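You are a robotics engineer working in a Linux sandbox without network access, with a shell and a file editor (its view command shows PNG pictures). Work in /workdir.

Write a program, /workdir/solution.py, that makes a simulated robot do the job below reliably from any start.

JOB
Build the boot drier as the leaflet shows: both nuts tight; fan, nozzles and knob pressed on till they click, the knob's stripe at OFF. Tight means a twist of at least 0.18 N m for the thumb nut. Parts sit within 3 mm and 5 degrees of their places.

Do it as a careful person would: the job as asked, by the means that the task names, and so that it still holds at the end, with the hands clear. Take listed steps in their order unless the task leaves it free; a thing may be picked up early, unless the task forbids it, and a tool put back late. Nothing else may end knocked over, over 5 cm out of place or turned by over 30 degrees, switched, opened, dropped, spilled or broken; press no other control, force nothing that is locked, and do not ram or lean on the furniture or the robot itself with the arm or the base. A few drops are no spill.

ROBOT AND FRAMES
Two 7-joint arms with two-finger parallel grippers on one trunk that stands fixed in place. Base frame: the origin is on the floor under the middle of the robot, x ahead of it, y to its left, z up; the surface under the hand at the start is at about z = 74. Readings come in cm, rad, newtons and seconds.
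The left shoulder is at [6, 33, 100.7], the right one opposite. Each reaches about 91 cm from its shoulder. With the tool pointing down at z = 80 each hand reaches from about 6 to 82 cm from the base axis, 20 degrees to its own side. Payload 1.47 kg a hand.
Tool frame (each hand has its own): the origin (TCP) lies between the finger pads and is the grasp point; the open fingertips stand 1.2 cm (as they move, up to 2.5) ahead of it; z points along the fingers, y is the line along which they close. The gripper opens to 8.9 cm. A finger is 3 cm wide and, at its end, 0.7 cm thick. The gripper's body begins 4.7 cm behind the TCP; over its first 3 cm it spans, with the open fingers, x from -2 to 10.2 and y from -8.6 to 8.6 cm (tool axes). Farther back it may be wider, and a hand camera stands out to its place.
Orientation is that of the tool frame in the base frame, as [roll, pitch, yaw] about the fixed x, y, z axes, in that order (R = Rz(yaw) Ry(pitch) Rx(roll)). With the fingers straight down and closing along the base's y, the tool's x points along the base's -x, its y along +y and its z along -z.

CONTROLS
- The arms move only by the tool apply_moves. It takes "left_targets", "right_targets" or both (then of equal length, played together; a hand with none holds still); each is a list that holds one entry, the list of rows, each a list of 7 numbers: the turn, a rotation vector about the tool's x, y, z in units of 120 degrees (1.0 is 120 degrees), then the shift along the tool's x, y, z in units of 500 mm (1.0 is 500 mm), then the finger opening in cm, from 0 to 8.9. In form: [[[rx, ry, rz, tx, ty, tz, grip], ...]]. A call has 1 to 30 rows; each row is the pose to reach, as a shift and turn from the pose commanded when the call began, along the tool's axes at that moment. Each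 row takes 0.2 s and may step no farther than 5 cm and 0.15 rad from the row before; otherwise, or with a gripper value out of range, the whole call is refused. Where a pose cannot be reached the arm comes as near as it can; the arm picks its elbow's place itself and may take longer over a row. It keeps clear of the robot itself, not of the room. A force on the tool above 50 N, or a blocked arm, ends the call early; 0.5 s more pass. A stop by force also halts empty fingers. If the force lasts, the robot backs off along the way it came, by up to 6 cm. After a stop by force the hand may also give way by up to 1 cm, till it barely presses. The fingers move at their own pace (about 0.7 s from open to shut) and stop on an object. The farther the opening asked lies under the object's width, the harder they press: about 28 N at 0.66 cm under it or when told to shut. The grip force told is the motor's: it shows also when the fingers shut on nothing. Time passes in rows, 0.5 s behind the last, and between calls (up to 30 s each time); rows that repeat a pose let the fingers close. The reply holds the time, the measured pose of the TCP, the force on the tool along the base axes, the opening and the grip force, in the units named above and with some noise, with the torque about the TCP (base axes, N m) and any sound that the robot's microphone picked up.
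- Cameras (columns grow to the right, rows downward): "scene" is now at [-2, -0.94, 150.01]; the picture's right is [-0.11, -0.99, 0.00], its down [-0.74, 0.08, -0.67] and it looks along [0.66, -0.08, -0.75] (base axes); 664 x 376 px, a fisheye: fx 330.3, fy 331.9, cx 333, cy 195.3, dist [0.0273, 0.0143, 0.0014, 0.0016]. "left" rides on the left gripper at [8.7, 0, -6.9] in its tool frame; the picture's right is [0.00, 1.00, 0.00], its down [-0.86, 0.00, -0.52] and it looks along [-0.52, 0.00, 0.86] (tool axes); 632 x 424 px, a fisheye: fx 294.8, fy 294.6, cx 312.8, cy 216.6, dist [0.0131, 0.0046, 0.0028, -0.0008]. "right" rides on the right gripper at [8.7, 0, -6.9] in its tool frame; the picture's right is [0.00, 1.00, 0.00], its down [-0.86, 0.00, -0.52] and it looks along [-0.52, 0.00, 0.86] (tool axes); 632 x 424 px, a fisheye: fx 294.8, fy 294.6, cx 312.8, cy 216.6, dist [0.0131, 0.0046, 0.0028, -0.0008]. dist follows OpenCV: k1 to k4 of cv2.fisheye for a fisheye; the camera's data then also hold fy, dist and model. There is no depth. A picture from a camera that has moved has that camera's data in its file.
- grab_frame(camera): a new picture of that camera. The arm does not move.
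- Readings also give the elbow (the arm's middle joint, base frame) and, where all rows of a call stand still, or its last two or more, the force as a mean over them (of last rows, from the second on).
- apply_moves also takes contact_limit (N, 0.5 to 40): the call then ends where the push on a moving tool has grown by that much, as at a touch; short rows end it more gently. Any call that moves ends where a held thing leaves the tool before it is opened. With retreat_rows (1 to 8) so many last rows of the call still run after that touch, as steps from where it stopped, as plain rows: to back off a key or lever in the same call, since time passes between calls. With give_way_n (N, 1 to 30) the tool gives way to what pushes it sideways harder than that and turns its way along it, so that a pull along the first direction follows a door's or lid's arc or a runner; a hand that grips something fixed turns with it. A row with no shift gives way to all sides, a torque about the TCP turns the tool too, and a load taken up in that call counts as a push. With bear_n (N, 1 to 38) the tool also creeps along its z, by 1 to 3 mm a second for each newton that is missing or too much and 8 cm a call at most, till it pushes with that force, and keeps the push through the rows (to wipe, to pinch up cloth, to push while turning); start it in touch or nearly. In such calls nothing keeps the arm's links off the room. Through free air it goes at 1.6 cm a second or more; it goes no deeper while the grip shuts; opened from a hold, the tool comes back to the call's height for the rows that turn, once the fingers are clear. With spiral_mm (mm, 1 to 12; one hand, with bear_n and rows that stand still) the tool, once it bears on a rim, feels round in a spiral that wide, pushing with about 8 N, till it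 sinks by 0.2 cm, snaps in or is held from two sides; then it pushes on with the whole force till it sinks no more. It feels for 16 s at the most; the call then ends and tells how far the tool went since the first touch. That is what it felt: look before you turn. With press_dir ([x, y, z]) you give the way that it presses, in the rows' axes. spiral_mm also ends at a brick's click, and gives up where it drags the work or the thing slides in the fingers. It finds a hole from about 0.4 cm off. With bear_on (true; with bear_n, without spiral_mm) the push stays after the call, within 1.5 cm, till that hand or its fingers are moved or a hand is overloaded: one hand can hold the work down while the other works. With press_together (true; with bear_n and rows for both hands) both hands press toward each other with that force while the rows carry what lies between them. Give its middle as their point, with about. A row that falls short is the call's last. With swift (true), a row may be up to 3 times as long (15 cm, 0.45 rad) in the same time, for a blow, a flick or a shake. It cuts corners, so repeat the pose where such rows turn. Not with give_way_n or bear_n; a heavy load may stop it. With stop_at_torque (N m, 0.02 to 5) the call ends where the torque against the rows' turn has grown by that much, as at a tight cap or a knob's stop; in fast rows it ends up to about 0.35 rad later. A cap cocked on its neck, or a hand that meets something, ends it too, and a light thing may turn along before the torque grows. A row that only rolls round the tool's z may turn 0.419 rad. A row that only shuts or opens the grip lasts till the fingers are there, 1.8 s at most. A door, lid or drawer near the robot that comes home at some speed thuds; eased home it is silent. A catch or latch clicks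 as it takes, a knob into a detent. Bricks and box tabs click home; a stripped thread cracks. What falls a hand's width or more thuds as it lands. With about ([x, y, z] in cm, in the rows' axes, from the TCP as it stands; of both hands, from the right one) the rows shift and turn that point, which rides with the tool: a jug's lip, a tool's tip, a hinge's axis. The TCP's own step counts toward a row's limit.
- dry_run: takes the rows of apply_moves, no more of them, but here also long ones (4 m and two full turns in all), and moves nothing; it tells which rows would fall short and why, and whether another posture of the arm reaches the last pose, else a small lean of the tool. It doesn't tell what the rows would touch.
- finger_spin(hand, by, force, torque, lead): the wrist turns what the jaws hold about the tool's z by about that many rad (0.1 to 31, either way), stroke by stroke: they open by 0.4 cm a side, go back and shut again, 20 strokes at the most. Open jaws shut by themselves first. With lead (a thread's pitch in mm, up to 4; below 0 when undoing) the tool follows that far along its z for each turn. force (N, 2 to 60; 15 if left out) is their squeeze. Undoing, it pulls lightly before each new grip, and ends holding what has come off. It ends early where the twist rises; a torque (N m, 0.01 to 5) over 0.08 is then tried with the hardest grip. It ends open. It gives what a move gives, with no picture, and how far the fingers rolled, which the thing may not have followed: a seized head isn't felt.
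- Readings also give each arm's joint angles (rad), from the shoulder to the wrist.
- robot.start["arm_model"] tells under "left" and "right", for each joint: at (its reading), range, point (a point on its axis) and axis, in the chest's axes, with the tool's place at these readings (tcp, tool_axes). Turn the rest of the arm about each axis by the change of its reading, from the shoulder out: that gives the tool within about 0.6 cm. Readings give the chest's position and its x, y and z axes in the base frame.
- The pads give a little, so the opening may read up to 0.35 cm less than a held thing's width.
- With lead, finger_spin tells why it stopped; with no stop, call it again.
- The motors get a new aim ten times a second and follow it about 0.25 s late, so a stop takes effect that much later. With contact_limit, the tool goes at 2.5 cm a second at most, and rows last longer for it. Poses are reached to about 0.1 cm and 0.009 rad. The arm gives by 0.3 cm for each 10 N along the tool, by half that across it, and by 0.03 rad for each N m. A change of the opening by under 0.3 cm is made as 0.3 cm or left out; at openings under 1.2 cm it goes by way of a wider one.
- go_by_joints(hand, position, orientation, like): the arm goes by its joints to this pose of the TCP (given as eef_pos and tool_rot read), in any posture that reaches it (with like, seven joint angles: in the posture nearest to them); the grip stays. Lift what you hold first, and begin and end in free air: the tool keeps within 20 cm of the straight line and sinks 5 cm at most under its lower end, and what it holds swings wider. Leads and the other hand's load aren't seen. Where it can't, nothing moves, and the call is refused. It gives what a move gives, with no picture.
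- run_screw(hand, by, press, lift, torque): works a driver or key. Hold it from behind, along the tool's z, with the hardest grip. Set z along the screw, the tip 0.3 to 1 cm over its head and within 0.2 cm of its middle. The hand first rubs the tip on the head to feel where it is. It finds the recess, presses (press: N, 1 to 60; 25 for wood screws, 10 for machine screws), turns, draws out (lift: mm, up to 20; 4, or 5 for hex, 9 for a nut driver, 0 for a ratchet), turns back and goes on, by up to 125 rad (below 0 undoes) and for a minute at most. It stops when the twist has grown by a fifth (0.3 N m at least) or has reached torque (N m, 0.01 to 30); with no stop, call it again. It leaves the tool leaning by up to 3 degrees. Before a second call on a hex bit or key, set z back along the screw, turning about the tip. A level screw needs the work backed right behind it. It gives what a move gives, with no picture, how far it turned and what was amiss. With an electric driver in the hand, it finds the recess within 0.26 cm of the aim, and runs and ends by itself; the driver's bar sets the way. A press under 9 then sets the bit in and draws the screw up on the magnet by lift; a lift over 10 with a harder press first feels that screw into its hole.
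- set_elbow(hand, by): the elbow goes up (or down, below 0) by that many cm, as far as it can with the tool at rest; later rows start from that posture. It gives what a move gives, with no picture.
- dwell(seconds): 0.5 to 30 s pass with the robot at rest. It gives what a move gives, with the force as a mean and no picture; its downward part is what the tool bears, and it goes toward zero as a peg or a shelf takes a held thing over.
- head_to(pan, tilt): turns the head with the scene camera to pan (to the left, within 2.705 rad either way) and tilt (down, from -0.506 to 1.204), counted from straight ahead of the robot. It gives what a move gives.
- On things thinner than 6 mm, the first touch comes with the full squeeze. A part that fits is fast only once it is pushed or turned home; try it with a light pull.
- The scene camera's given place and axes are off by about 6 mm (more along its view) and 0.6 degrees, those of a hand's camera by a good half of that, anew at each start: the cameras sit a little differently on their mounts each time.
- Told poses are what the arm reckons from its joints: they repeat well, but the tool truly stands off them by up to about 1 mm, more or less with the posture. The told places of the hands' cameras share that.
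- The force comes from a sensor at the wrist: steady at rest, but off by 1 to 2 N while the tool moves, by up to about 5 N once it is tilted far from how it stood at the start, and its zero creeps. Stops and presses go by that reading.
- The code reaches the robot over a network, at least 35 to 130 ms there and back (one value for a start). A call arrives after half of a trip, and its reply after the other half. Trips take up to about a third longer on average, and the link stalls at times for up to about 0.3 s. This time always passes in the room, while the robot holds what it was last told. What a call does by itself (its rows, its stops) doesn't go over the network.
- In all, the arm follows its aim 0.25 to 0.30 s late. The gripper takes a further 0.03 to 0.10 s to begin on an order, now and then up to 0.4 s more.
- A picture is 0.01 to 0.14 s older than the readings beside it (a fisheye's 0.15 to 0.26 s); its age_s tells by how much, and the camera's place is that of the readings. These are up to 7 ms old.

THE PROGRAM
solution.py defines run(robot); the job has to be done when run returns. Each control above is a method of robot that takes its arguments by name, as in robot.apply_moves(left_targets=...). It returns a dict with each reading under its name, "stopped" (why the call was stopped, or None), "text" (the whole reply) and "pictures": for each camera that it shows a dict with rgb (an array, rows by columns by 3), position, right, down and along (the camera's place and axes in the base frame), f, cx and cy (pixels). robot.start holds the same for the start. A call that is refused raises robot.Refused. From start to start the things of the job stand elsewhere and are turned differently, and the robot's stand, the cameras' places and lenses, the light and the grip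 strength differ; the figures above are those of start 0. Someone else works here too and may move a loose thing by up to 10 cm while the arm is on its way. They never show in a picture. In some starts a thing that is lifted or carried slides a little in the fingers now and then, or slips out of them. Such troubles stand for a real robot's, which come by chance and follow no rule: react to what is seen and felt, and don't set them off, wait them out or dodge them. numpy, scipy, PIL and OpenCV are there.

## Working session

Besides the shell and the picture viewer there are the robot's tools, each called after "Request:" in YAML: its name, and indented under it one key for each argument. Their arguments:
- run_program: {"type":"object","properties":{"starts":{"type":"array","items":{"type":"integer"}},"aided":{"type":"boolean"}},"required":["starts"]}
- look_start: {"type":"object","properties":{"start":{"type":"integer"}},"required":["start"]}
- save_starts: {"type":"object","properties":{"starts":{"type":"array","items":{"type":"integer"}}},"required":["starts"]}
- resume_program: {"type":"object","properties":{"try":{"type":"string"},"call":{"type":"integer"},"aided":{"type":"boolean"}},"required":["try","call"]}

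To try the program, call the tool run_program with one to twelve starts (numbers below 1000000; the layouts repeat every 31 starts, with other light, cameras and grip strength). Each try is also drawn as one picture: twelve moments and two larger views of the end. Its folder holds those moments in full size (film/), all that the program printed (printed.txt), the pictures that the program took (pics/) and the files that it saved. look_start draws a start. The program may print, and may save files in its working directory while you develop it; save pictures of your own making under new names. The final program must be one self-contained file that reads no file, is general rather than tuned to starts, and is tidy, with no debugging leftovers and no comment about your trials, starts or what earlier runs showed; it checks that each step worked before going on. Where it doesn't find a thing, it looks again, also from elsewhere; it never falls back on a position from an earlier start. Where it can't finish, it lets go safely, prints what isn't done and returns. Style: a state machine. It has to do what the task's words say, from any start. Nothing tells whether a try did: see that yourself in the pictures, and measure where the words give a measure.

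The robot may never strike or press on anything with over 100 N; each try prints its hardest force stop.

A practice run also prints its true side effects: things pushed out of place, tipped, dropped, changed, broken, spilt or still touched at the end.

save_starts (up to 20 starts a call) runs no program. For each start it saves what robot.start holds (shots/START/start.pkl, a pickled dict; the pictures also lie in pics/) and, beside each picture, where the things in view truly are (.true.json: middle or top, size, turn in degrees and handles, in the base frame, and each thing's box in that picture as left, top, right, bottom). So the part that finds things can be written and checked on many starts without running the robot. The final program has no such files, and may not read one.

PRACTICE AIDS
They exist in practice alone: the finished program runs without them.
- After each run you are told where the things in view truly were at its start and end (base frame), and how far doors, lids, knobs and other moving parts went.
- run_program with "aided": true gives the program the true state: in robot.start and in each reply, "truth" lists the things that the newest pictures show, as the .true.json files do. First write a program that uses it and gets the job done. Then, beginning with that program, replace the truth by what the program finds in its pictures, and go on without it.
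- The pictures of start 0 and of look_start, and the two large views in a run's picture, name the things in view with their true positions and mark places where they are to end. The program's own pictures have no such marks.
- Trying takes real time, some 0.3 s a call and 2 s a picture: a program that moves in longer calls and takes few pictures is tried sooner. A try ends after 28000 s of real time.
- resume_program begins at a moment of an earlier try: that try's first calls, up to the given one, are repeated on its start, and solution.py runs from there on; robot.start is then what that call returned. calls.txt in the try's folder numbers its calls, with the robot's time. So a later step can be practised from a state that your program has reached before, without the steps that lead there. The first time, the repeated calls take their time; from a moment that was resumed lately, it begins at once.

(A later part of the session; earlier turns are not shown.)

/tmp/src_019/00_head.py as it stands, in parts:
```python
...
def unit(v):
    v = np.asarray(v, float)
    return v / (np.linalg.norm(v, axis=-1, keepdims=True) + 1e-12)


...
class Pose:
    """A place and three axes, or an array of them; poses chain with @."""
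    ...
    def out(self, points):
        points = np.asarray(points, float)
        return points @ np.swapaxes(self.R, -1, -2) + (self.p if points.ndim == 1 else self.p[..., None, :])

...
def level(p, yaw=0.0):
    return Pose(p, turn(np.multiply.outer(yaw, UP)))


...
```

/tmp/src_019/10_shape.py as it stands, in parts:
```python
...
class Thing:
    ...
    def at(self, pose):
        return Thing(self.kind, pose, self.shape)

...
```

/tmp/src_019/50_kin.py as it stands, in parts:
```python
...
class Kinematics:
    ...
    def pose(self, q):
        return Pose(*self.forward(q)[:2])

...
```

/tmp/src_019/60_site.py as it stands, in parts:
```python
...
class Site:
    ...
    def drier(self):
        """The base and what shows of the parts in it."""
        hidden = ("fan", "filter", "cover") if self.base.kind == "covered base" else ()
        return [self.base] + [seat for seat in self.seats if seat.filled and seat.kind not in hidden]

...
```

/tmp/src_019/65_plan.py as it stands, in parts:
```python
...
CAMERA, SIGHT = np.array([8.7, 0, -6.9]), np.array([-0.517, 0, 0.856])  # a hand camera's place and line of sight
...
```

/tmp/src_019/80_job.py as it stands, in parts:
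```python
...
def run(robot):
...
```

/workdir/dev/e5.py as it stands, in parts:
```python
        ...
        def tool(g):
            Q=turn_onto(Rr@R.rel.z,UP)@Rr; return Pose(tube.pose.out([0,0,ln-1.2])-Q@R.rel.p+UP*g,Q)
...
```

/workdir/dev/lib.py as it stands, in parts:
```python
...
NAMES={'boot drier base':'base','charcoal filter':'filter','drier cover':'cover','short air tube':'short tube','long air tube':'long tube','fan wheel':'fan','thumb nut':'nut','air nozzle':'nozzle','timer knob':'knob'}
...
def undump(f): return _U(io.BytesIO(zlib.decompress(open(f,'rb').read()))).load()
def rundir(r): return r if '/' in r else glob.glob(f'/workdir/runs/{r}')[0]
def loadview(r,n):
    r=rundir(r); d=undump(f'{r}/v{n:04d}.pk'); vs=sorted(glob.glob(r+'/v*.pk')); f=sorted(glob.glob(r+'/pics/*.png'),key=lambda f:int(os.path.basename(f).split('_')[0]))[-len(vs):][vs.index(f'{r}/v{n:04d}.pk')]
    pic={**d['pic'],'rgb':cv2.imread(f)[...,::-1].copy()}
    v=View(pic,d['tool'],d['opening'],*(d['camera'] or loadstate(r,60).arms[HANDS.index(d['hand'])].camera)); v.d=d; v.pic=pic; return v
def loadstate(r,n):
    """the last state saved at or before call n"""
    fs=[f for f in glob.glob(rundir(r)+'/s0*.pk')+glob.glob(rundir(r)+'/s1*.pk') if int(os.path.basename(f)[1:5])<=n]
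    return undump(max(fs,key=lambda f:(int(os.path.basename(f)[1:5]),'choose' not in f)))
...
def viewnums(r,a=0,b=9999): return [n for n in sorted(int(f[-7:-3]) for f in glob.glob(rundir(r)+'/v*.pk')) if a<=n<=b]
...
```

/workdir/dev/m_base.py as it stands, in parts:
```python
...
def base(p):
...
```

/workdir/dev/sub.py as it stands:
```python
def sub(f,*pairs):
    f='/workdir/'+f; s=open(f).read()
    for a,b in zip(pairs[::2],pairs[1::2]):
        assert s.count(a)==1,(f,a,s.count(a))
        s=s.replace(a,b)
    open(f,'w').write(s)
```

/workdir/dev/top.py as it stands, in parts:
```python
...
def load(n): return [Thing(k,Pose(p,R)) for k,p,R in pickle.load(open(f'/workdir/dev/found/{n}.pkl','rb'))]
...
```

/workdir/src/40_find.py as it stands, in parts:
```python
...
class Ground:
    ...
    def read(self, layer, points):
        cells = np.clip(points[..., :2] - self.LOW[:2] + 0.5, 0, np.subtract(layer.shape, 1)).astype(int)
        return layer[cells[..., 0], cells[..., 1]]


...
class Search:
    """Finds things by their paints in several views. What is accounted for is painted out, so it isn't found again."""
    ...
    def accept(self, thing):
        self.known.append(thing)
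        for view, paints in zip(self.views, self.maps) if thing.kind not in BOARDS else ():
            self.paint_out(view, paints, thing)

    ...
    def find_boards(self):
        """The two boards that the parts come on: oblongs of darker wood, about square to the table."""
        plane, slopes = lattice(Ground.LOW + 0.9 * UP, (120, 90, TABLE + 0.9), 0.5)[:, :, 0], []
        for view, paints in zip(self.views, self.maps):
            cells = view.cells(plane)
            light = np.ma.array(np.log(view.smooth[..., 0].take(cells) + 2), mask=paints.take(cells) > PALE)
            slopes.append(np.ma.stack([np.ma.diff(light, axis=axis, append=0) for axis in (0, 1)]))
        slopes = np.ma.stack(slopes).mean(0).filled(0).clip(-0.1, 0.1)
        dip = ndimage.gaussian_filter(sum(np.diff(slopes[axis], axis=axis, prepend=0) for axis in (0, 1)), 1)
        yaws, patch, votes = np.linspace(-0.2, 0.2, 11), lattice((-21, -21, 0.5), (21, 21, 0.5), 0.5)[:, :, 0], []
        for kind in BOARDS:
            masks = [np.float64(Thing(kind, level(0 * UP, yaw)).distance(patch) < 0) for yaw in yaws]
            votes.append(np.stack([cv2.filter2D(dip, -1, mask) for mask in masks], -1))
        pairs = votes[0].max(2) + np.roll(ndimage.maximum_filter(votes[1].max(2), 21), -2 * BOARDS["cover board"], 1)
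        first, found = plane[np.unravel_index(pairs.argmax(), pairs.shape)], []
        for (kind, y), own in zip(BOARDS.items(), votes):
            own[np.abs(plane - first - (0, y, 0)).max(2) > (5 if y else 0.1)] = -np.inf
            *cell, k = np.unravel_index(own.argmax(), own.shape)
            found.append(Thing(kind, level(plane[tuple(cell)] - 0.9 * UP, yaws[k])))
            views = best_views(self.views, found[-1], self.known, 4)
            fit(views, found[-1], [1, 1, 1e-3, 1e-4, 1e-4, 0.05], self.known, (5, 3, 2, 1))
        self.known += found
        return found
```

```bash
cd /workdir && cat dev/ins.py; python3 dev/ins.py '019_*,018_*' 2>&1 | cut -c1-200 | head -120; ls -t /tmp/*.py | head -20; cat /tmp/k.py
```

```text
import re,sys,glob,collections
want=sys.argv[2:] 
for f in sorted(sum([glob.glob(f'/workdir/runs/{g}/log.txt') for g in sys.argv[1].split(',')],[])):
    L=open(f).read().split('\n'); mv=''
    for i,l in enumerate(L):
        if 'build_in' in l: mv=l
        if l.startswith('== insert'):
            j=i+1
            while j<len(L) and not L[j].startswith('=='): j+=1
            B=L[i:j+1]; m=re.search(r'\] ([a-z ]+) (left|right) tool tilt (\S+).* to (\[.*?\]).*width (\S+).*hold p (.*)',mv)
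            if not m or (want and m[1] not in want): continue
            hs=[x.split()[-1] for x in B if x.strip().startswith('height')]; hs=[h for k,h in enumerate(hs) if k==0 or h!=hs[k-1]]
            went=re.findall(r"touch': (\[.*?\])",' '.join(B))
            print(f.split('/')[-2],l.split()[2],m[1],m[2][0],m[3],re.sub(' +',' ',m[6]),'h',hs,went,'snap' if 'snap' in ' '.join(B) else '','OK' if B[-1].startswith('== release') else 'FAIL')
018_start0 #63 fan r 0/0 [-0. 0. 4.5] h ['0.15'] [] snap OK
018_start0 #118 filter l 0/0 [-0. -3.5 5.3] h ['0.12'] []  OK
018_start0 #157 filter l 60/30 [-0. -0.9 5.06] h ['0.11'] []  OK
018_start0 #180 cover l 0/0 [ 0. -0. 3.29] h ['0.05'] []  OK
018_start0 #210 nut r 11/15 [-0.59 0. 3.21] h ['-0.06'] []  OK
018_start0 #358 nut r 30/60 [1.76 0. 2.02] h ['0.86', '0.01'] ['[-0.16, 0.1, -0.85]']  OK
018_start0 #393 knob r 0/0 [0. 0. 3.38] h ['0.20'] [] snap OK
018_start0 #448 long tube r 0/0 [-0. 0. 13.18] h ['0.02'] []  OK
018_start0 #465 long tube r 0/0 [-0. 0. 13.18] h ['0.05'] []  OK
018_start0 #490 short tube r 0/0 [-0. 0. 8.18] h ['2.49', '0.14'] ['[0.19, -0.14, 0.01]']  OK
018_start0 #543 short tube r 0/0 [-0. 0. 8.18] h ['2.55', '0.19'] ['[-0.19, -0.19, 0.02]']  OK
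018_start0 #579 nozzle r 0/0 [-0. 0. 4.02] h ['1.04'] ['[0.09, 0.03, -0.81]'] snap OK
018_start0 #597 nozzle r 0/0 [-0. 0. 4.02] h ['1.05'] ['[0.12, 0.03, -0.83]'] snap OK
018_start15 #53 fan l 0/0 [-0. 0. 4.5] h ['0.14'] [] snap OK
018_start15 #151 filter l 0/0 [-0. -3.5 5.3] h ['0.14'] []  OK
018_start18 #63 fan r 0/0 [-0. 0. 4.5] h ['1.02', '0.07'] ['[-0.18, -0.3, -0.02]'] snap OK
018_start18 #162 filter l 0/0 [-0. 3.5 5.3] h ['0.10'] []  OK
018_start19 #64 fan l 0/12 [-0.45 0. 5.1 ] h ['0.11'] [] snap OK
018_start19 #119 filter l 0/0 [-0. 3.5 5.3] h ['0.04'] []  OK
018_start19 #134 filter l 0/0 [-0. -3.5 5.3] h ['0.13'] []  OK
018_start19 #157 cover l 0/0 [-0. 0. 3.29] h ['0.05'] []  OK
018_start19 #186 nut r 0/0 [-0. 0. 3.04] h ['0.82', '-0.08'] ['[-0.22, -0.04, -0.91]']  OK
018_start19 #214 nut r 15/15 [1.17 0. 3.05] h ['0.85', '0.04'] ['[-0.11, -0.13, -0.03]']  OK
018_start19 #248 knob r 0/0 [ 0. -0. 3.38] h ['1.00'] ['[-0.26, -0.1, -0.85]'] snap OK
018_start19 #275 long tube r 15/15 [ 0.25 0. 13.14] h ['0.12'] []  OK
018_start19 #292 long tube r 15/15 [ 0.25 0. 13.14] h ['2.46', '0.07'] ['[-0.2, 0.09, -2.38]']  OK
018_start19 #320 short tube r 0/0 [-0. 0. 8.18] h ['0.14'] []  OK
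018_start19 #337 short tube r 15/15 [0.25 0. 8.14] h ['0.13'] []  OK
018_start19 #372 nozzle r 0/0 [-0. 0. 4.02] h ['1.13'] ['[0.06, 0.14, -0.83]'] snap OK
018_start19 #390 nozzle r 0/0 [-0. 0. 4.02] h ['1.05'] ['[0.03, 0.06, -0.85]'] snap OK
018_start19 #409 nozzle r 15/75 [1.67 0. 3.25] h ['1.11'] ['[0.04, -0.05, -0.89]'] snap OK
018_start19 #431 nozzle l 21/75 [1.67 0. 3.25] h ['1.05'] ['[0.07, 0.12, -0.88]'] snap OK
018_start20 #72 fan l 0/0 [-0. 0. 4.5] h ['0.13'] [] snap OK
018_start20 #126 filter l 0/0 [-0. -3.5 5.3] h ['0.06'] []  OK
018_start20 #141 filter l 7/0 [-0. -3.5 5.3] h ['0.01'] []  OK
018_start20 #164 cover l 3/0 [-0. 0. 3.29] h ['0.04'] []  OK
018_start20 #190 nut r 0/0 [-0. 0. 3.04] h ['-0.09'] []  OK
018_start20 #216 nut r 13/30 [1.14 0. 2.98] h ['0.69', '-0.13'] ['[-0.06, -0.07, -0.07]']  OK
018_start20 #278 knob r 0/0 [0. 0. 3.38] h ['0.22'] [] snap OK
018_start20 #333 long tube r 15/15 [ 0.25 0. 13.14] h ['0.02'] []  OK
018_start20 #350 long tube r 15/15 [ 0.25 0. 13.14] h ['-0.02'] []  OK
018_start20 #449 short tube r 0/0 [-0. 0. 8.18] h ['2.42', '0.08'] ['[0.13, -0.32, -2.34]']  OK
018_start20 #468 short tube r 0/90 [2.08 0. 7.2 ] h ['0.16'] []  OK
018_start20 #503 nozzle r 0/0 [-0. 0. 4.02] h ['0.95'] ['[0.14, 0.08, -0.82]'] snap OK
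018_start20 #520 nozzle r 0/0 [-0. 0. 4.02] h ['1.01'] ['[0.02, 0.11, -0.83]'] snap OK
018_start20 #538 nozzle r 15/15 [0.32 0. 3.98] h ['0.94'] ['[0.04, 0.01, -0.81]'] snap OK
018_start20 #556 nozzle r 30/60 [1.88 0. 3.89] h ['1.00'] ['[0.2, 0.04, -0.91]'] snap OK
018_start27 #62 fan l 0/0 [-0. 0. 4.5] h ['1.06'] ['[-0.21, 0.04, -0.18]'] snap OK
018_start27 #89 filter l 0/0 [-0. -3.5 5.3] h ['0.11'] []  OK
018_start27 #128 filter l 60/30 [-0. -0.9 5.06] h ['4.54', '3.16', '2.53', '-0.07'] ['[0.16, -0.31, -1.35]', '[-0.25, 0.46, -0.66]', '[-0.1, -0.01, -2.22]']  OK
018_start27 #154 cover l 0/0 [-0. 0. 3.29] h ['0.06'] []  OK
018_start27 #184 nut r 0/0 [-0. 0. 3.04] h ['-0.04'] []  OK
018_start27 #211 nut r 0/0 [-0. 0. 3.04] h ['0.02'] []  OK
018_start27 #244 knob r 0/0 [-0. -0. 3.38] h ['0.21'] [] snap OK
018_start27 #300 long tube r 15/15 [ 0.25 0. 13.14] h ['-0.05'] []  OK
018_start27 #318 long tube r 15/15 [ 0.25 0. 13.14] h ['-0.04'] []  OK
018_start27 #344 short tube r 0/0 [-0. 0. 8.18] h ['2.46', '0.09'] ['[0.17, 0.09, -2.36]']  OK
018_start27 #365 short tube l 15/75 [2.01 0. 7.74] h ['2.63', '0.21'] ['[-0.12, 0.16, -2.38]']  OK
018_start27 #400 nozzle r 15/75 [1.67 0. 3.25] h ['0.92'] ['[0.05, -0.12, -0.86]'] snap OK
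018_start27 #416 nozzle r 15/75 [1.67 0. 3.25] h ['1.00'] ['[0.06, -0.12, -0.87]'] snap OK
018_start27 #432 nozzle r 45/45 [-1.54 0. 4.34] h ['0.93'] ['[-0.01, -0.07, -0.92]'] snap OK
018_start27 #474 nozzle l 0/90 [1.72 0. 2.8 ] h ['0.99'] ['[0.09, -0.01, -0.85]'] snap OK
018_start29 #44 fan l 0/0 [-0. 0. 4.5] h ['0.12'] [] snap OK
018_start29 #97 filter l 0/0 [-0. -3.5 5.3] h ['0.03'] []  OK
018_start29 #112 filter l 0/0 [-0. 3.5 5.3] h ['0.01'] []  OK
018_start29 #135 cover l 0/0 [ 0. -0. 3.29] h ['0.07'] []  OK
018_start29 #161 nut r 0/0 [-0. 0. 3.04] h ['0.79', '-0.05'] ['[-0.09, -0.08, -0.83]']  OK
018_start29 #190 nut r 60/30 [-1.66 0. 2.68] h ['0.87', '-0.03'] ['[-0.22, -0.02, -0.91]']  OK
018_start29 #224 knob r 15/15 [-0.56 -0.97 3.16] h ['0.81'] ['[-0.12, -0.13, -0.83]'] snap OK
018_start29 #251 long tube r 15/15 [ 0.25 0. 13.14] h ['-0.02'] []  OK
018_start29 #269 long tube r 15/15 [ 0.25 0. 13.14] h ['-0.04'] []  OK
018_start29 #296 short tube r 0/0 [-0. 0. 8.18] h ['0.11'] []  OK
018_start29 #313 short tube r 15/15 [0.25 0. 8.14] h ['0.00'] []  OK
018_start29 #347 nozzle r 15/75 [1.67 0. 3.25] h ['0.92'] ['[0.08, -0.16, -0.81]'] snap OK
018_start29 #364 nozzle r 15/75 [1.67 0. 3.25] h ['0.97'] ['[0.07, -0.07, -0.86]'] snap OK
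018_start29 #384 nozzle r 15/75 [1.67 0. 3.25] h ['0.99'] ['[0.04, -0.11, -0.9]'] snap OK
018_start29 #402 nozzle r 45/45 [-1.54 0. 4.34] h ['0.92'] ['[0.09, -0.01, -0.89]'] snap OK
018_start3 #67 fan l 0/0 [-0. 0. 4.5] h ['1.11'] ['[-0.13, 0.08, -0.17]'] snap OK
018_start3 #94 filter l 0/0 [-0. -3.5 5.3] h ['0.04'] []  OK
018_start3 #131 filter l 45/45 [0. 1.27 4.77] h ['-0.11'] []  OK
018_start3 #155 cover l 0/0 [-0. 0. 3.29] h ['2.07', '0.07'] ['[-0.01, 0.35, -2.01]']  OK
018_start3 #182 nut r 0/0 [-0. 0. 3.04] h ['-0.02'] []  OK
018_start3 #207 nut r 0/0 [-0. 0. 3.04] h ['0.01'] []  OK
018_start3 #240 knob r 0/0 [-0. 0. 3.38] h ['0.18'] [] snap OK
018_start3 #268 long tube r 0/0 [-0. 0. 13.18] h ['0.06'] []  OK
018_start3 #286 long tube r 0/0 [-0. 0. 13.18] h ['0.06'] []  OK
018_start3 #322 short tube r 0/0 [-0. 0. 8.18] h ['2.41', '0.06'] ['[-0.24, 0.14, -2.33]']  OK
018_start7 #63 fan l 0/0 [-0. 0. 4.5] h ['1.12'] ['[-0.22, 0.08, -0.16]'] snap OK
018_start7 #89 filter l 0/0 [-0. -3.5 5.3] h ['0.04'] []  OK
018_start7 #104 filter l 0/0 [-0. 3.5 5.3] h ['0.05'] []  OK
018_start7 #127 cover l 0/0 [-0. 0. 3.29] h ['0.09'] []  OK
018_start7 #155 nut r 0/0 [-0. 0. 3.04] h ['-0.05'] []  OK
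018_start7 #181 nut r 15/15 [0.53 0. 2.97] h ['0.01'] []  OK
018_start7 #214 knob r 0/0 [0. 0. 3.38] h ['0.83'] ['[-0.14, -0.15, -0.12]'] snap OK
018_start7 #241 long tube r 0/0 [-0. 0. 13.18] h ['0.03'] []  OK
018_start7 #259 long tube r 0/0 [-0. 0. 13.18] h ['0.10'] []  OK
018_start7 #286 short tube r 0/0 [-0. 0. 8.18] h ['2.38', '-0.00'] ['[-0.04, -0.16, -2.38]']  OK
018_start7 #304 short tube r 15/15 [0.25 0. 8.14] h ['-0.04'] []  OK
018_start7 #340 nozzle r 0/0 [-0. 0. 4.02] h ['0.92'] ['[0.06, -0.03, -0.81]'] snap OK
018_start7 #362 nozzle l 0/90 [1.22 0. 2.8 ] h ['1.02'] ['[0.04, 0.05, -0.84]'] snap OK
018_start7 #380 nozzle r 0/90 [-1.72 0. 2.8 ] h ['0.99'] ['[0.06, 0.02, -0.93]'] snap OK
018_start7 #419 nozzle l 0/90 [1.72 0. 2.8 ] h ['0.95'] ['[0.07, -0.05, -0.88]'] snap OK
018_start8 #67 fan r 0/0 [-0. 0. 4.5] h ['0.13'] [] snap OK
018_start8 #122 filter l 0/0 [-0. -3.5 5.3] h ['4.49', '-0.04'] ['[-0.19, 0.15, -4.63]']  OK
019_start10 #61 fan r 0/0 [-0. 0. 4.5] h ['1.17'] ['[-0.1, -0.21, -1.23]'] snap OK
019_start10 #88 filter l 0/0 [-0. -3.5 5.3] h ['0.07'] []  OK
019_start10 #104 filter l 30/30 [0. 0.9 5.06] h ['-0.01'] []  OK
019_start10 #127 cover l 0/0 [-0. 0. 3.29] h ['0.06'] []  OK
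019_start10 #158 nut r 0/0 [-0. 0. 3.04] h ['0.76', '-0.09'] ['[-0.12, -0.09, -0.01]']  OK
019_start10 #184 nut r 15/15 [-0.59 0. 3.21] h ['-0.03'] []  OK
019_start10 #217 knob r 0/0 [-0. 0. 3.38] h ['0.86'] ['[-0.24, -0.06, -0.85]'] snap OK
019_start10 #244 long tube r 0/0 [-0. 0. 13.18] h ['0.02'] []  OK
019_start10 #262 long tube r 0/0 [-0. 0. 13.18] h ['2.47', '0.10'] ['[0.15, 0.15, -2.37]']  OK
019_start10 #291 short tube r 0/0 [-0. 0. 8.18] h ['2.35', '0.03'] ['[0.04, 0.09, -2.35]']  OK
019_start10 #309 short tube r 0/0 [-0. 0. 8.18] h ['0.01'] []  OK
019_start10 #344 nozzle r 0/0 [-0. 0. 4.02] h ['1.00'] ['[0.07, 0.08, -0.84]'] snap OK
019_start10 #363 nozzle r 30/60 [1.88 0. 3.89] h ['1.03'] ['[0.12, -0.06, -0.9]'] snap OK
019_start10 #385 nozzle l 15/90 [2.02 0. 1.9 ] h ['0.94'] ['[0.03, -0.1, -0.89]'] snap OK
019_start10 #425 nozzle l 0/90 [1.72 0. 2.8 ] h ['1.06'] ['[0.05, 0.11, -0.84]'] snap OK
019_start11 #65 fan r 0/0 [-0. 0. 4.5] h ['0.13'] [] snap OK
/tmp/b.py
/tmp/a.py
/tmp/k.py
/tmp/prep.py
/tmp/p.py
/tmp/e.py
/tmp/g.py
/tmp/f.py
/tmp/d.py
/tmp/c.py
exec(open('/workdir/dev/lib.py').read())
import subprocess
L=subprocess.run("python3 dev/ins.py '016_*,018_*,019_*' knob",shell=True,capture_output=True,text=True).stdout.strip().split('\n')
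w=lambda a:(a+180)%360-180
for l in L:
    r,n=l.split()[0],int(l.split()[1][1:])
    job=loadstate(r,n); v=loadview(r,viewnums(r,0,n)[-1]); held=job.arm.load.at(v.tool@job.arm.load.pose)
    def ty(v,name): return next((t['yaw'] for t in v.d['truth'] if t['name']==name),np.nan)
    after=[undump(rundir(r)+f'/v{k:04d}.pk')['truth'] for k in viewnums(r,n)]
    rel=[w(next((t['yaw'] for t in T if t['name']=='timer knob'),np.nan)-next((t['yaw'] for t in T if t['name']=='boot drier base'),np.nan)) for T in after]
    rel=[x for x in rel if x==x]
    print(r,l.split()[4],'knob est-true %.1f base est-true %.1f | true rel before %.0f after'%(w(np.degrees(held.pose.yaw)-ty(v,'timer knob')),w(np.degrees(job.site.base.pose.yaw)-ty(v,'boot drier base')),w(ty(v,'timer knob')-ty(v,'boot drier base'))),rel[:1],'mean %.1f'%np.mean(rel),l.split(' h ')[1])
```

```bash
cd /workdir && python3 dev/ins.py '019_*,018_*,016_*' 2>&1 | grep -n FAIL | cut -c1-220; echo; python3 dev/ins.py '019_*,018_*,016_*' filter | grep -v '\[\]' | cut -c1-220; echo; python3 /tmp/k.py | cut -c1-200; grep -l "class Group\|class Whole\|edges(self" /tmp/*.py
```

```text
71:016_start9 #241 long tube r 15/15 [ 0.25 0. 13.14] h ['2.42', '2.35'] ['[-0.04, 0.02, -0.05]']  FAIL
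209:019_start11 #347 nozzle r 0/0 [-0. 0. 4.02] h ['1.29', '1.32'] ['[-0.02, -0.15, 0.0]']  FAIL
210:019_start11 #357 nozzle r 0/0 [-0. 0. 4.02] h ['1.34', '1.33'] ['[-0.09, -0.05, -0.01]']  FAIL
211:019_start11 #367 nozzle r 0/0 [-0. 0. 4.02] h ['1.31', '1.32'] ['[0.03, -0.09, -0.01]']  FAIL
213:019_start11 #453 nozzle r 15/75 [1.67 0. 3.25] h ['1.33', '1.31'] ['[-0.07, 0.15, 0.0]']  FAIL
230:019_start13 #486 nozzle r 0/0 [-0. 0. 4.02] h ['1.59', '1.57'] ['[-0.13, 0.14, -0.01]']  FAIL
231:019_start13 #496 nozzle r 0/0 [-0. 0. 4.02] h ['1.60', '1.58'] ['[-0.03, 0.1, -0.02]']  FAIL
232:019_start13 #506 nozzle r 0/0 [-0. 0. 4.02] h ['1.58', '1.59'] ['[-0.09, 0.07, -0.01]']  FAIL
257:019_start15 #362 long tube r 30/30 [ 0.49 0. 13.05] h ['1.05', '1.03'] ['[-0.06, 0.06, -0.03]']  FAIL
258:019_start15 #372 long tube r 30/30 [ 0.49 0. 13.05] h ['1.01', '0.95'] ['[0.07, 0.1, -0.03]']  FAIL
259:019_start15 #382 long tube r 30/30 [ 0.49 0. 13.05] h ['0.95', '0.92'] ['[-0.05, 0.05, -0.03]']  FAIL
264:019_start15 #539 nozzle r 15/15 [0.32 0. 3.98] h ['1.28', '1.29'] ['[-0.06, -0.09, -0.01]']  FAIL
265:019_start15 #549 nozzle r 15/15 [0.32 0. 3.98] h ['1.23'] ['[-0.03, 0.04, -0.01]']  FAIL
283:019_start16 #472 nozzle r 0/90 [-1.72 0. 2.8 ] h ['1.30', '1.29'] ['[-0.1, 0.05, -0.01]']  FAIL
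284:019_start16 #482 nozzle r 0/90 [-1.72 0. 2.8 ] h ['1.33', '1.30'] ['[-0.09, 0.07, -0.01]']  FAIL
285:019_start16 #492 nozzle r 0/90 [-1.72 0. 2.8 ] h ['1.35', '1.34'] ['[-0.09, 0.12, -0.01]']  FAIL
289:019_start18 #117 filter l 60/30 [-0. -0.9 5.06] h ['4.56', '3.49', '2.26', '2.39'] ['[0.18, 0.04, -0.97]', '[0.18, 0.09, -1.19]', '[-1.08, -0.73, 0.15]']  FAIL
290:019_start18 #129 filter l 60/30 [-0. -0.9 5.06] h ['4.61', '3.14', '2.23', '2.39'] ['[0.01, 0.14, -1.3]', '[0.33, -0.06, -0.84]', '[-1.04, -0.13, 0.16]']  FAIL
291:019_start18 #212 filter l 0/0 [-0. 3.5 5.3] h ['3.97', '1.52', '1.53'] ['[-0.08, 0.08, -2.94]', '[0.05, -0.11, 0.02]']  FAIL
292:019_start18 #223 filter l 0/0 [-0. 3.5 5.3] h ['4.97', '4.91'] ['[0.1, 0.03, -0.03]']  FAIL
293:019_start18 #235 filter l 0/0 [-0. 3.5 5.3] h ['4.95', '4.23', '2.92', '2.41', '2.43'] ['[0.55, -0.17, -0.84]', '[-0.07, -0.02, -1.79]', '[0.12, 0.15, -0.7]', '[-0.07, -0.01, 0.01]']  FAIL
315:019_start28 #472 nozzle r 0/0 [-0. 0. 4.02] h ['1.22', '1.21'] ['[-0.13, 0.15, -0.01]']  FAIL
316:019_start28 #482 nozzle r 0/0 [-0. 0. 4.02] h ['1.17', '1.19'] ['[0.08, 0.22, -0.01]']  FAIL
317:019_start28 #492 nozzle r 0/0 [-0. 0. 4.02] h ['1.20', '1.21'] ['[-0.13, 0.15, -0.01]']  FAIL
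344:019_start4 #246 long tube r 0/0 [-0. 0. 13.18] h ['2.39', '2.38'] ['[-0.1, -0.08, -0.02]']  FAIL
345:019_start4 #256 long tube r 0/0 [-0. 0. 13.18] h ['2.36', '2.31'] ['[0.02, -0.07, -0.05]']  FAIL
346:019_start4 #266 long tube r 0/0 [-0. 0. 13.18] h ['2.31', '2.25'] ['[0.1, 0.07, -0.06]']  FAIL
347:019_start4 #324 long tube r 0/0 [-0. 0. 13.18] h ['2.42', '2.35'] ['[0.03, -0.07, -0.06]']  FAIL
348:019_start4 #334 long tube r 0/0 [-0. 0. 13.18] h ['2.33', '2.27'] ['[0.08, 0.06, -0.04]']  FAIL
349:019_start4 #344 long tube r 0/0 [-0. 0. 13.18] h ['2.37', '2.31'] ['[-0.08, -0.1, -0.02]']  FAIL
370:019_start6 #463 nozzle r 15/75 [1.67 0. 3.25] h ['1.36'] ['[-0.12, -0.13, -0.01]']  FAIL
371:019_start6 #473 nozzle r 15/75 [1.67 0. 3.25] h ['1.38', '1.36'] ['[-0.14, 0.08, 0.0]']  FAIL
372:019_start6 #483 nozzle r 15/75 [1.67 0. 3.25] h ['1.39'] ['[-0.13, 0.08, 0.0]']  FAIL
377:019_start8 #137 filter l 60/30 [-0. -0.9 5.06] h ['4.51', '3.54', '3.21', '2.80', '2.40', '2.03', '2.04'] ['[-1.0, 0.34, -0.92]', '[0.29, 0.1, -0.34]', '[0.11, 0.17, -0.43]', '[0.06, -0.01, -0.44]', '[0.23, 0.17, -0.

016_start17 #88 filter l 15/15 [0. 3.97 5.24] h ['0.68', '0.02'] ['[-0.81, 0.15, -0.29]']  OK
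018_start27 #128 filter l 60/30 [-0. -0.9 5.06] h ['4.54', '3.16', '2.53', '-0.07'] ['[0.16, -0.31, -1.35]', '[-0.25, 0.46, -0.66]', '[-0.1, -0.01, -2.22]']  OK
018_start8 #122 filter l 0/0 [-0. -3.5 5.3] h ['4.49', '-0.04'] ['[-0.19, 0.15, -4.63]']  OK
019_start18 #117 filter l 60/30 [-0. -0.9 5.06] h ['4.56', '3.49', '2.26', '2.39'] ['[0.18, 0.04, -0.97]', '[0.18, 0.09, -1.19]', '[-1.08, -0.73, 0.15]']  FAIL
019_start18 #129 filter l 60/30 [-0. -0.9 5.06] h ['4.61', '3.14', '2.23', '2.39'] ['[0.01, 0.14, -1.3]', '[0.33, -0.06, -0.84]', '[-1.04, -0.13, 0.16]']  FAIL
019_start18 #212 filter l 0/0 [-0. 3.5 5.3] h ['3.97', '1.52', '1.53'] ['[-0.08, 0.08, -2.94]', '[0.05, -0.11, 0.02]']  FAIL
019_start18 #223 filter l 0/0 [-0. 3.5 5.3] h ['4.97', '4.91'] ['[0.1, 0.03, -0.03]']  FAIL
019_start18 #235 filter l 0/0 [-0. 3.5 5.3] h ['4.95', '4.23', '2.92', '2.41', '2.43'] ['[0.55, -0.17, -0.84]', '[-0.07, -0.02, -1.79]', '[0.12, 0.15, -0.7]', '[-0.07, -0.01, 0.01]']  FAIL
019_start28 #112 filter l 45/45 [0. 1.27 4.77] h ['4.25', '2.86', '0.91', '-0.44'] ['[0.27, -0.15, -1.36]', '[-0.43, 0.19, -1.93]', '[-0.02, 0.01, -0.66]']  OK
019_start8 #137 filter l 60/30 [-0. -0.9 5.06] h ['4.51', '3.54', '3.21', '2.80', '2.40', '2.03', '2.04'] ['[-1.0, 0.34, -0.92]', '[0.29, 0.1, -0.34]', '[0.11, 0.17, -0.43]', '[0.06, -0.01, -0.44]', '[0.23, 0.17, -0.41]'

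016_start12 0/0 knob est-true -2.0 base est-true 0.2 | true rel before 2 after [2.0] mean 2.0 ['0.89'] ['[-0.03, -0.01, -0.74]'] snap OK
016_start17 0/0 knob est-true 4.3 base est-true 0.2 | true rel before -3 after [-4.0] mean -4.0 ['0.18'] [] snap OK
016_start2 15/15 knob est-true -1.2 base est-true 0.0 | true rel before 1 after [1.0] mean 1.0 ['0.22'] [] snap OK
016_start5 0/0 knob est-true 3.5 base est-true 0.2 | true rel before -3 after [-3.0] mean -3.0 ['0.85'] ['[-0.18, 0.01, -0.86]'] snap OK
016_start9 0/0 knob est-true 4.2 base est-true -0.1 | true rel before -3 after [-5.0] mean -5.0 ['0.75'] ['[-0.14, -0.09, -0.11]'] snap OK
018_start0 0/0 knob est-true 0.7 base est-true -0.6 | true rel before -1 after [0.0] mean 0.0 ['0.20'] [] snap OK
018_start19 0/0 knob est-true 0.4 base est-true -0.1 | true rel before 0 after [0.0] mean 0.0 ['1.00'] ['[-0.26, -0.1, -0.85]'] snap OK
018_start20 0/0 knob est-true 0.3 base est-true 0.2 | true rel before 0 after [0.0] mean 0.0 ['0.22'] [] snap OK
018_start27 0/0 knob est-true -1.3 base est-true -0.3 | true rel before 1 after [1.0] mean 1.0 ['0.21'] [] snap OK
018_start29 15/15 knob est-true 0.7 base est-true -0.4 | true rel before -1 after [-1.0] mean -1.0 ['0.81'] ['[-0.12, -0.13, -0.83]'] snap OK
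018_start3 0/0 knob est-true 0.3 base est-true -0.8 | true rel before -1 after [-1.0] mean -1.0 ['0.18'] [] snap OK
018_start7 0/0 knob est-true 1.0 base est-true 0.1 | true rel before -1 after [-1.0] mean -1.0 ['0.83'] ['[-0.14, -0.15, -0.12]'] snap OK
019_start10 0/0 knob est-true 1.1 base est-true -0.6 | true rel before -2 after [-1.0] mean -1.0 ['0.86'] ['[-0.24, -0.06, -0.85]'] snap OK
019_start11 0/0 knob est-true 0.2 base est-true -0.7 | true rel before -1 after [-3.0] mean -3.0 ['0.89'] ['[-0.15, -0.04, -0.13]'] snap OK
019_start13 15/15 knob est-true 0.5 base est-true 0.4 | true rel before -22 after [0.0] mean -0.6 ['0.77'] ['[-0.13, -0.04, -0.79]'] snap OK
019_start14 0/0 knob est-true -0.2 base est-true -0.2 | true rel before 0 after [-1.0] mean -1.0 ['0.88'] ['[-0.28, -0.05, -0.85]'] snap OK
019_start15 15/15 knob est-true -0.6 base est-true 0.5 | true rel before 1 after [3.0] mean 3.0 ['0.97'] ['[-0.18, -0.07, -0.88]'] snap OK
019_start16 0/0 knob est-true -0.9 base est-true 0.4 | true rel before 1 after [1.0] mean 1.0 ['1.01'] ['[-0.22, 0.1, -0.86]'] snap OK
019_start18 0/0 knob est-true 0.4 base est-true 0.3 | true rel before 0 after [0.0] mean 0.0 ['0.83'] ['[-0.11, 0.09, -0.11]'] snap OK
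019_start28 15/15 knob est-true -0.6 base est-true -0.3 | true rel before 19 after [-1.0] mean -1.0 ['0.16'] [] snap OK
019_start3 0/0 knob est-true 0.2 base est-true -0.8 | true rel before -1 after [-2.0] mean -2.0 ['0.78'] ['[-0.12, -0.1, -0.11]'] snap OK
019_start4 0/0 knob est-true -0.0 base est-true 0.5 | true rel before 2 after [0.0] mean 0.0 ['0.88'] ['[-0.04, -0.09, -0.74]'] snap OK
019_start6 15/15 knob est-true 0.8 base est-true -0.2 | true rel before -2 after [-2.0] mean -2.0 ['0.69'] ['[-0.2, -0.08, -0.14]'] snap OK
019_start8 0/0 knob est-true 0.5 base est-true -0.0 | true rel before 0 after [0.0] mean 0.0 ['0.84'] ['[-0.07, -0.06, -0.73]'] snap OK
```

```bash
cd /workdir && cat /tmp/prep.py; cat dev/reg.py
```

```text
exec(open('/workdir/dev/lib.py').read())
import subprocess
L=subprocess.run("python3 dev/ins.py '016_*,018_*,019_*' nozzle",shell=True,capture_output=True,text=True).stdout.strip().split('\n')
C=[]
for l in L:
    r,n=l.split()[0],int(l.split()[1][1:])
    if r=='019_start13' and n>430: continue
    try: job=loadstate(r,n)
    except Exception as e: print(r,e); continue
    C.append((r,n,viewnums(r,0,n)[-1],l))
pickle.dump(C,open('/tmp/noz.pk','wb')); print(len(C))
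"""regression of inspect (find_again) and refit_load on logged runs: reg.py inspect|load glob [kinds]"""
exec(open('/workdir/dev/lib.py').read())
def err(t,truth):
    T=[x for x in truth or [] if NAMES.get(x['name'])==t.kind]
    if not T: return 0,0,''
    x=min(T,key=lambda x:np.linalg.norm(np.array(x['centre'])-t.middle)); mine=np.degrees(angle_between(t.pose.z,UP)); tilt=x['tilt']
    if t.kind=='filter': mine=min(mine,180-mine); tilt=min(tilt,180-tilt)
    dy=(np.degrees(t.pose.yaw)-x['yaw']+180)%360-180 if t.kind=='knob' and tilt<20 else 0
    e=np.linalg.norm(t.middle-x['centre'])
    return e,max(abs(mine-tilt),2*abs(dy)),f'{t.kind} {t.middle} err {e:.2f} tilt {mine:.0f}/{tilt} dyaw {dy:.1f}'
mode=sys.argv[1]; kinds=sys.argv[3].split(',') if len(sys.argv)>3 else None; n=0; t0=time.time()
for r in sorted(glob.glob('/workdir/runs/'+sys.argv[2])):
    S=sorted(glob.glob(r+'/s[01]*.pk')); calls=sorted({int(os.path.basename(f)[1:5]) for f in S})
    for f in S:
        c=int(os.path.basename(f)[1:5]); nxt=min([x for x in calls if x>c]+[9999]); ns=viewnums(r,c+1,nxt)
        if mode=='inspect' and f.endswith('inspect.pk') and len(ns)==2:
            j=undump(f)
            if kinds and j.part.kind not in kinds: continue
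            V=[loadview(r,k) for k in ns]; ok=j.site.find_again(j.part,V); e,a,s=err(j.part,V[1].d['truth']); n+=1
            if e>.3 or a>4 or not ok: print(r[14:],c,ok,s)
        if mode=='load' and f.endswith('carry.pk') and ns:
            j=undump(f)
            if kinds and j.arm.part.kind not in kinds: continue
            for k in ns:
                v=loadview(r,k); e,a,s=err(j.refit_load(v),v.d['truth']); n+=1
                if e>.3 or a>3: print(r[14:],k,s)
print(n,'cases',round(time.time()-t0),'s')
```

```bash
cd /workdir && cat > /tmp/bias.py <<'E'
exec(open('/workdir/dev/lib.py').read())
import subprocess,re
L=subprocess.run("python3 dev/ins.py '016_*,018_*,019_*'",shell=True,capture_output=True,text=True).stdout.strip().split('\n')
D=collections.defaultdict(list)
for l in L:
    r,n=l.split()[0],int(l.split()[1][1:])
    if 'FAIL' in l: continue
    try: job=loadstate(r,n)
    except Exception as e: continue
    d=undump(rundir(r)+f'/v{viewnums(r,0,n)[-1]:04d}.pk'); tool=d['tool']; held=job.arm.load.at(tool@job.arm.load.pose); k=held.kind
    T=[t for t in d['truth'] if NAMES.get(t['name'])==k]; B=[t for t in d['truth'] if NAMES.get(t['name'])=='base']
    if not T or not B: continue
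    t=min(T,key=lambda t:np.linalg.norm(np.array(t['centre'])-held.middle)); eh=(held.middle-t['centre'])
    b=B[0]; tb=level(b['centre'],np.radians(b['yaw']))@Pose((0,2.5,0)); eb=(job.site.base.pose.out((0,-2.5,0))-b['centre'])[:2]
    c=unit((tool.out(CAMERA)-held.middle)[:2]); F=np.array([c,[-c[1],c[0]]])
    w=re.findall(r"\['(\[.*?\])'",l); w=np.array(eval(w[0]))[:2] if w else np.full(2,np.nan)
    D[k].append(np.r_[F@eh[:2],eh[2],F@eb,eb,F@w,w,c])
for k,v in D.items():
    v=np.array(v); m=np.nanmean(v,0); s=np.nanstd(v,0)
    print(k,len(v),'spiral',np.isfinite(v[:,7]).sum(),'\n  held err(cam,side,z)',m[:3],s[:3],'base err(cam,side)',m[3:5],s[3:5],'base err xy',m[5:7],'\n  went(cam,side)',m[7:9],s[7:9],'went xy',m[9:11],s[9:11],'cam dir',m[11:],s[11:])
E
python3 /tmp/bias.py 2>&1 | grep -v Warn
```

```text
fan 28 spiral 14 
  held err(cam,side,z) [-0.03 -0.01 -0.04] [0.04 0.06 0.04] base err(cam,side) [ 0.03 -0.01] [0.05 0.07] base err xy [ 0.01 -0.  ] 
  went(cam,side) [-0.16 -0.07] [0.09 0.06] went xy [-0.12 -0.07] [0.07 0.13] cam dir [ 0.7  -0.14] [0.16 0.68]
filter 53 spiral 4 
  held err(cam,side,z) [-0.02  0.    0.  ] [0.07 0.04 0.09] base err(cam,side) [ 0.02 -0.01] [0.07 0.07] base err xy [ 0.01 -0.01] 
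  went(cam,side) [-0.34  0.22] [0.26 0.06] went xy [-0.14 -0.04] [0.42 0.2 ] cam dir [ 0.44 -0.23] [0.71 0.49]
cover 25 spiral 1 
  held err(cam,side,z) [ 0.01 -0.    0.01] [0.04 0.05 0.05] base err(cam,side) [ 0.04 -0.  ] [0.09 0.06] base err xy [ 0.   -0.03] 
  went(cam,side) [-0.35 -0.01] [0. 0.] went xy [-0.01  0.35] [0. 0.] cam dir [ 0.28 -0.71] [0.44 0.47]
nut 50 spiral 20 
  held err(cam,side,z) [ 0.04  0.02 -0.  ] [0.05 0.07 0.07] base err(cam,side) [ 0.05 -0.01] [0.08 0.07] base err xy [0.05 0.01] 
  went(cam,side) [-0.12  0.  ] [0.16 0.11] went xy [-0.14 -0.09] [0.09 0.12] cam dir [0.7  0.44] [0.37 0.43]
knob 24 spiral 17 
  held err(cam,side,z) [-0.01  0.02 -0.02] [0.06 0.05 0.06] base err(cam,side) [ 0.01 -0.02] [0.12 0.08] base err xy [ 0.07 -0.01] 
  went(cam,side) [-0.1   0.04] [0.12 0.1 ] went xy [-0.15 -0.05] [0.07 0.07] cam dir [0.4  0.35] [0.72 0.44]
long tube 48 spiral 3 
  held err(cam,side,z) [ 0.08  0.03 -0.03] [0.07 0.07 0.06] base err(cam,side) [0.07 0.03] [0.14 0.09] base err xy [0.03 0.06] 
  went(cam,side) [0.14 0.12] [0.11 0.15] went xy [0.02 0.19] [0.16 0.1 ] cam dir [0.61 0.65] [0.35 0.3 ]
short tube 47 spiral 17 
  held err(cam,side,z) [0.1  0.01 0.01] [0.07 0.06 0.08] base err(cam,side) [0.04 0.02] [0.11 0.09] base err xy [0.01 0.01] 
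  went(cam,side) [ 0.11 -0.01] [0.15 0.12] went xy [-0.06 -0.  ] [0.15 0.15] cam dir [-0.19  0.4 ] [0.73 0.51]
nozzle 81 spiral 81 
  held err(cam,side,z) [-0.01  0.    0.02] [0.08 0.06 0.08] base err(cam,side) [-0.   -0.01] [0.15 0.1 ] base err xy [0.02 0.03] 
  went(cam,side) [ 0.07 -0.01] [0.07 0.07] went xy [0.06 0.  ] [0.06 0.08] cam dir [0.3  0.05] [0.46 0.84]
```

```bash
cd /workdir && cat /tmp/b.py; cat /tmp/a.py | head -60; python3 - <<'E'
import pickle,numpy as np
for n in range(31):
    T=pickle.load(open(f'/workdir/shots/{n}/all.pkl','rb'))
    if n==0: print([t['name'] for t in T])
    print(n,[(t['name'],t['centre'][:2],t['yaw']) for t in T if 'board' in t['name'] or 'tray' in t['name']])
E
```

```text
exec(open('/workdir/dev/lib.py').read())
for r in sorted(glob.glob('/workdir/runs/019_*')+glob.glob('/workdir/runs/018_*')+glob.glob('/workdir/runs/016_*'))[int(sys.argv[1])::2]:
    ns=viewnums(r); out=[]
    for at in (26,999):
        j=loadstate(r,at) if at>100 else undump(sorted(glob.glob(r+'/s002*_choose.pk'))[0])
        V=[loadview(r,n) for n in (ns[:12] if at<100 else ns[-12:])]
        if not all(v.tool.p[2]>103 for v in V): continue
        s=Search(V)
        for t in j.site.drier()+j.site.loose: s.accept(t)
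        out.append(' '.join('%.1f,%.1f,%.0f'%(*b.pose.p[:2],np.degrees(b.pose.yaw)) for b in s.find_boards()))
    print(r[-11:],out,flush=True)
exec(open('/workdir/dev/lib.py').read())
for r in sorted(glob.glob('/workdir/runs/019_*')):
    out=[]
    for f in sorted(glob.glob(r+'/s0*_choose.pk')):
        j=undump(f); s=' '.join('%.1f,%.1f,%.0f'%(*b.pose.p[:2],np.degrees(b.pose.yaw)) for b in j.site.boards)
        if s and (not out or out[-1][1]!=s): out.append((os.path.basename(f)[1:5],s))
    print(r[-10:],out[0],out[-1])
T=undump(rundir('019_start3')+'/v%04d.pk'%viewnums('019_start3')[3])['truth']; print([t['name'] for t in T])
print([t for t in pickle.load(open('/workdir/shots/3/all.pkl','rb')) if 'board' in t['name']])
['air nozzle', 'air nozzle', 'air nozzle', 'air nozzle', 'boot drier base', 'charcoal filter', 'charcoal filter', 'drier cover', 'fan wheel', 'long air tube', 'long air tube', 'short air tube', 'short air tube', 'thumb nut', 'thumb nut', 'timer knob']
0 []
1 []
2 []
3 []
4 []
5 []
6 []
7 []
8 []
9 []
10 []
11 []
12 []
13 []
14 []
15 []
16 []
17 []
18 []
19 []
20 []
21 []
22 []
23 []
24 []
25 []
26 []
27 []
28 []
29 []
30 []
```

```bash
cd /workdir && cat > /tmp/b2.py <<'E'
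exec(open('/workdir/dev/lib.py').read())
for r in sorted(glob.glob('/workdir/runs/019_*')+glob.glob('/workdir/runs/018_*')+glob.glob('/workdir/runs/016_*'))[int(sys.argv[1])::2]:
    ns=viewnums(r); out=[]
    for at in (26,999):
        j=loadstate(r,at) if at>100 else undump(sorted(glob.glob(r+'/s002*_choose.pk'))[0])
        V=[loadview(r,n) for n in (ns[:12] if at<100 else ns[-12:])]
        if not all(v.tool.p[2]>103 for v in V): continue
        s=Search(V)
        for t in j.site.drier()+j.site.loose: s.accept(t)
        a,b=s.find_boards()
        out.append('%.1f,%.1f,%.0f  d %.1f,%.1f,%.0f'%(*a.pose.p[:2],np.degrees(a.pose.yaw),*(b.pose.p-a.pose.p)[:2],np.degrees(b.pose.yaw)))
    print(r[-11:],out,flush=True)
E
(python3 /tmp/b2.py 0 > /tmp/o0 & python3 /tmp/b2.py 1 > /tmp/o1; wait); sort /tmp/o0 /tmp/o1
```

```text
/016_start1 ['57.5,-30.8,-0  d 0.2,57.2,5']
/016_start2 ['52.7,-15.9,-0  d -0.3,58.1,-4', '52.7,-15.9,0  d -0.3,58.2,-4']
/016_start5 ['57.4,-25.8,0  d 0.3,56.8,0']
/016_start9 ['52.6,-26.0,0  d -0.1,57.0,-0']
/018_start0 ['57.4,-30.9,-0  d 0.3,57.0,0']
/018_start3 ['52.6,-30.9,-0  d 0.4,58.9,-1']
/018_start7 ['52.3,-25.9,0  d 0.2,57.2,-0']
/018_start8 ['52.5,-25.9,-0  d -0.0,56.7,0', '52.6,-25.9,0  d -0.2,56.8,0']
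/019_start3 ['52.6,-30.9,-0  d 0.4,58.9,-1', '52.5,-30.9,-0  d 3.1,59.5,-6']
/019_start4 ['52.4,-20.9,0  d -0.0,56.8,0', '52.5,-20.9,-0  d -0.0,56.9,-0']
/019_start6 ['62.5,-25.8,0  d -0.3,55.9,1', '62.6,-25.8,-0  d -0.5,55.9,1']
/019_start8 ['52.5,-25.9,-0  d -0.1,56.8,0', '52.5,-25.9,0  d 0.2,56.9,0']
016_start12 ['47.6,-20.9,0  d -0.4,56.9,2']
016_start17 ['62.5,-36.0,0  d 0.1,57.0,0']
018_start15 ['67.7,-20.6,-0  d -0.1,56.6,0']
018_start18 ['62.4,-36.0,0  d 0.4,57.1,-0', '62.4,-36.0,0  d 0.3,57.0,-0']
018_start19 ['62.9,-20.7,0  d -0.1,56.4,0']
018_start20 ['62.3,-31.1,0  d 0.4,62.0,0']
018_start27 ['62.3,-25.8,0  d 0.8,58.5,5']
018_start29 ['62.7,-25.7,0  d -0.1,56.8,0']
019_start10 ['47.5,-30.8,0  d -0.1,62.5,1', '47.4,-30.8,-0  d -0.0,57.0,-0']
019_start11 ['52.6,-25.5,-0  d 0.1,56.7,-0', '52.6,-25.7,-0  d 0.1,56.9,-0']
019_start13 ['52.5,-35.8,0  d -0.1,56.9,-0']
019_start14 ['52.3,-25.9,0  d -0.2,57.1,-5', '52.4,-26.0,-0  d -0.2,57.2,-5']
019_start15 ['67.7,-20.6,0  d -0.1,56.6,0', '67.8,-20.8,0  d -0.1,56.9,0']
019_start16 ['57.6,-35.8,0  d -0.1,56.9,-0', '57.6,-35.9,0  d 0.0,57.0,-0']
019_start18 ['62.5,-36.0,0  d 0.4,57.0,-0']
019_start28 ['57.3,-20.9,-0  d 0.3,56.9,-0', '57.3,-20.9,0  d 0.2,56.8,-0']
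```

```bash
cd /workdir && cp -r src /tmp/src_pre020 && python3 - <<'E'
exec(open('dev/sub.py').read())
sub('src/40_find.py',
"""            own[np.abs(plane - first - (0, y, 0)).max(2) > (5 if y else 0.1)] = -np.inf
            *cell, k = np.unravel_index(own.argmax(), own.shape)
""",
"""            astray = np.linalg.norm(plane - first - (0, y, 0), axis=2)[..., None] + 15 * np.abs(yaws)
            *cell, k = np.unravel_index((own * np.maximum(1 - astray / 15, 0)).argmax(), own.shape)
""")
E
(python3 /tmp/b2.py 0 > /tmp/o0 & python3 /tmp/b2.py 1 > /tmp/o1; wait); sort /tmp/o0 /tmp/o1
```

```text
/016_start1 ['57.5,-30.8,-0  d 0.2,57.2,5']
/016_start2 ['52.7,-15.9,-0  d -0.3,58.1,-4', '52.7,-15.9,0  d -0.3,58.2,-4']
/016_start5 ['57.4,-25.8,0  d 0.3,56.8,0']
/016_start9 ['52.6,-26.0,0  d -0.1,57.0,-0']
/018_start0 ['57.4,-30.9,-0  d 0.3,57.0,0']
/018_start3 ['52.6,-30.9,-0  d 0.4,58.9,-1']
/018_start7 ['52.3,-25.9,0  d 0.2,57.2,-0']
/018_start8 ['52.5,-25.9,-0  d -0.0,56.7,0', '52.6,-25.9,0  d -0.2,56.8,0']
/019_start3 ['52.6,-30.9,-0  d 0.4,58.9,-1', '52.5,-30.9,-0  d 3.1,59.5,-6']
/019_start4 ['52.4,-20.9,0  d -0.0,56.8,0', '52.5,-20.9,-0  d -0.0,56.9,-0']
/019_start6 ['62.5,-25.8,0  d -0.3,55.9,1', '62.6,-25.8,-0  d -0.5,55.9,1']
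/019_start8 ['52.5,-25.9,-0  d -0.1,56.8,0', '52.5,-25.9,0  d 0.2,56.9,0']
016_start12 ['47.6,-20.9,0  d -0.5,56.9,2']
016_start17 ['62.5,-36.0,0  d 0.1,57.0,0']
018_start15 ['67.7,-20.6,-0  d -0.1,56.6,0']
018_start18 ['62.4,-36.0,0  d 0.4,57.1,-0', '62.4,-36.0,0  d 0.3,57.0,-0']
018_start19 ['62.9,-20.7,0  d -0.1,56.4,0']
018_start20 ['62.3,-31.1,0  d 0.4,57.1,-0']
018_start27 ['62.3,-25.8,0  d 0.8,58.4,5']
018_start29 ['62.7,-25.7,0  d -0.1,56.8,0']
019_start10 ['47.5,-30.8,0  d -0.1,62.5,1', '47.4,-30.8,-0  d -0.0,57.0,-0']
019_start11 ['52.6,-25.5,-0  d 0.1,56.7,-0', '52.6,-25.7,-0  d 0.1,56.9,-0']
019_start13 ['52.5,-35.8,0  d -0.0,56.9,-0']
019_start14 ['52.3,-25.9,0  d -0.2,57.1,-5', '52.4,-26.0,-0  d -0.2,57.2,-5']
019_start15 ['67.7,-20.6,0  d -0.1,56.6,0', '67.8,-20.8,0  d -0.1,56.9,0']
019_start16 ['57.6,-35.8,0  d -0.1,56.9,-0', '57.6,-35.9,0  d 0.0,57.0,-0']
019_start18 ['62.5,-36.0,0  d 0.4,57.0,-0']
019_start28 ['57.3,-20.9,-0  d 0.3,56.9,-0', '57.3,-20.9,0  d 0.2,56.8,-0']
```

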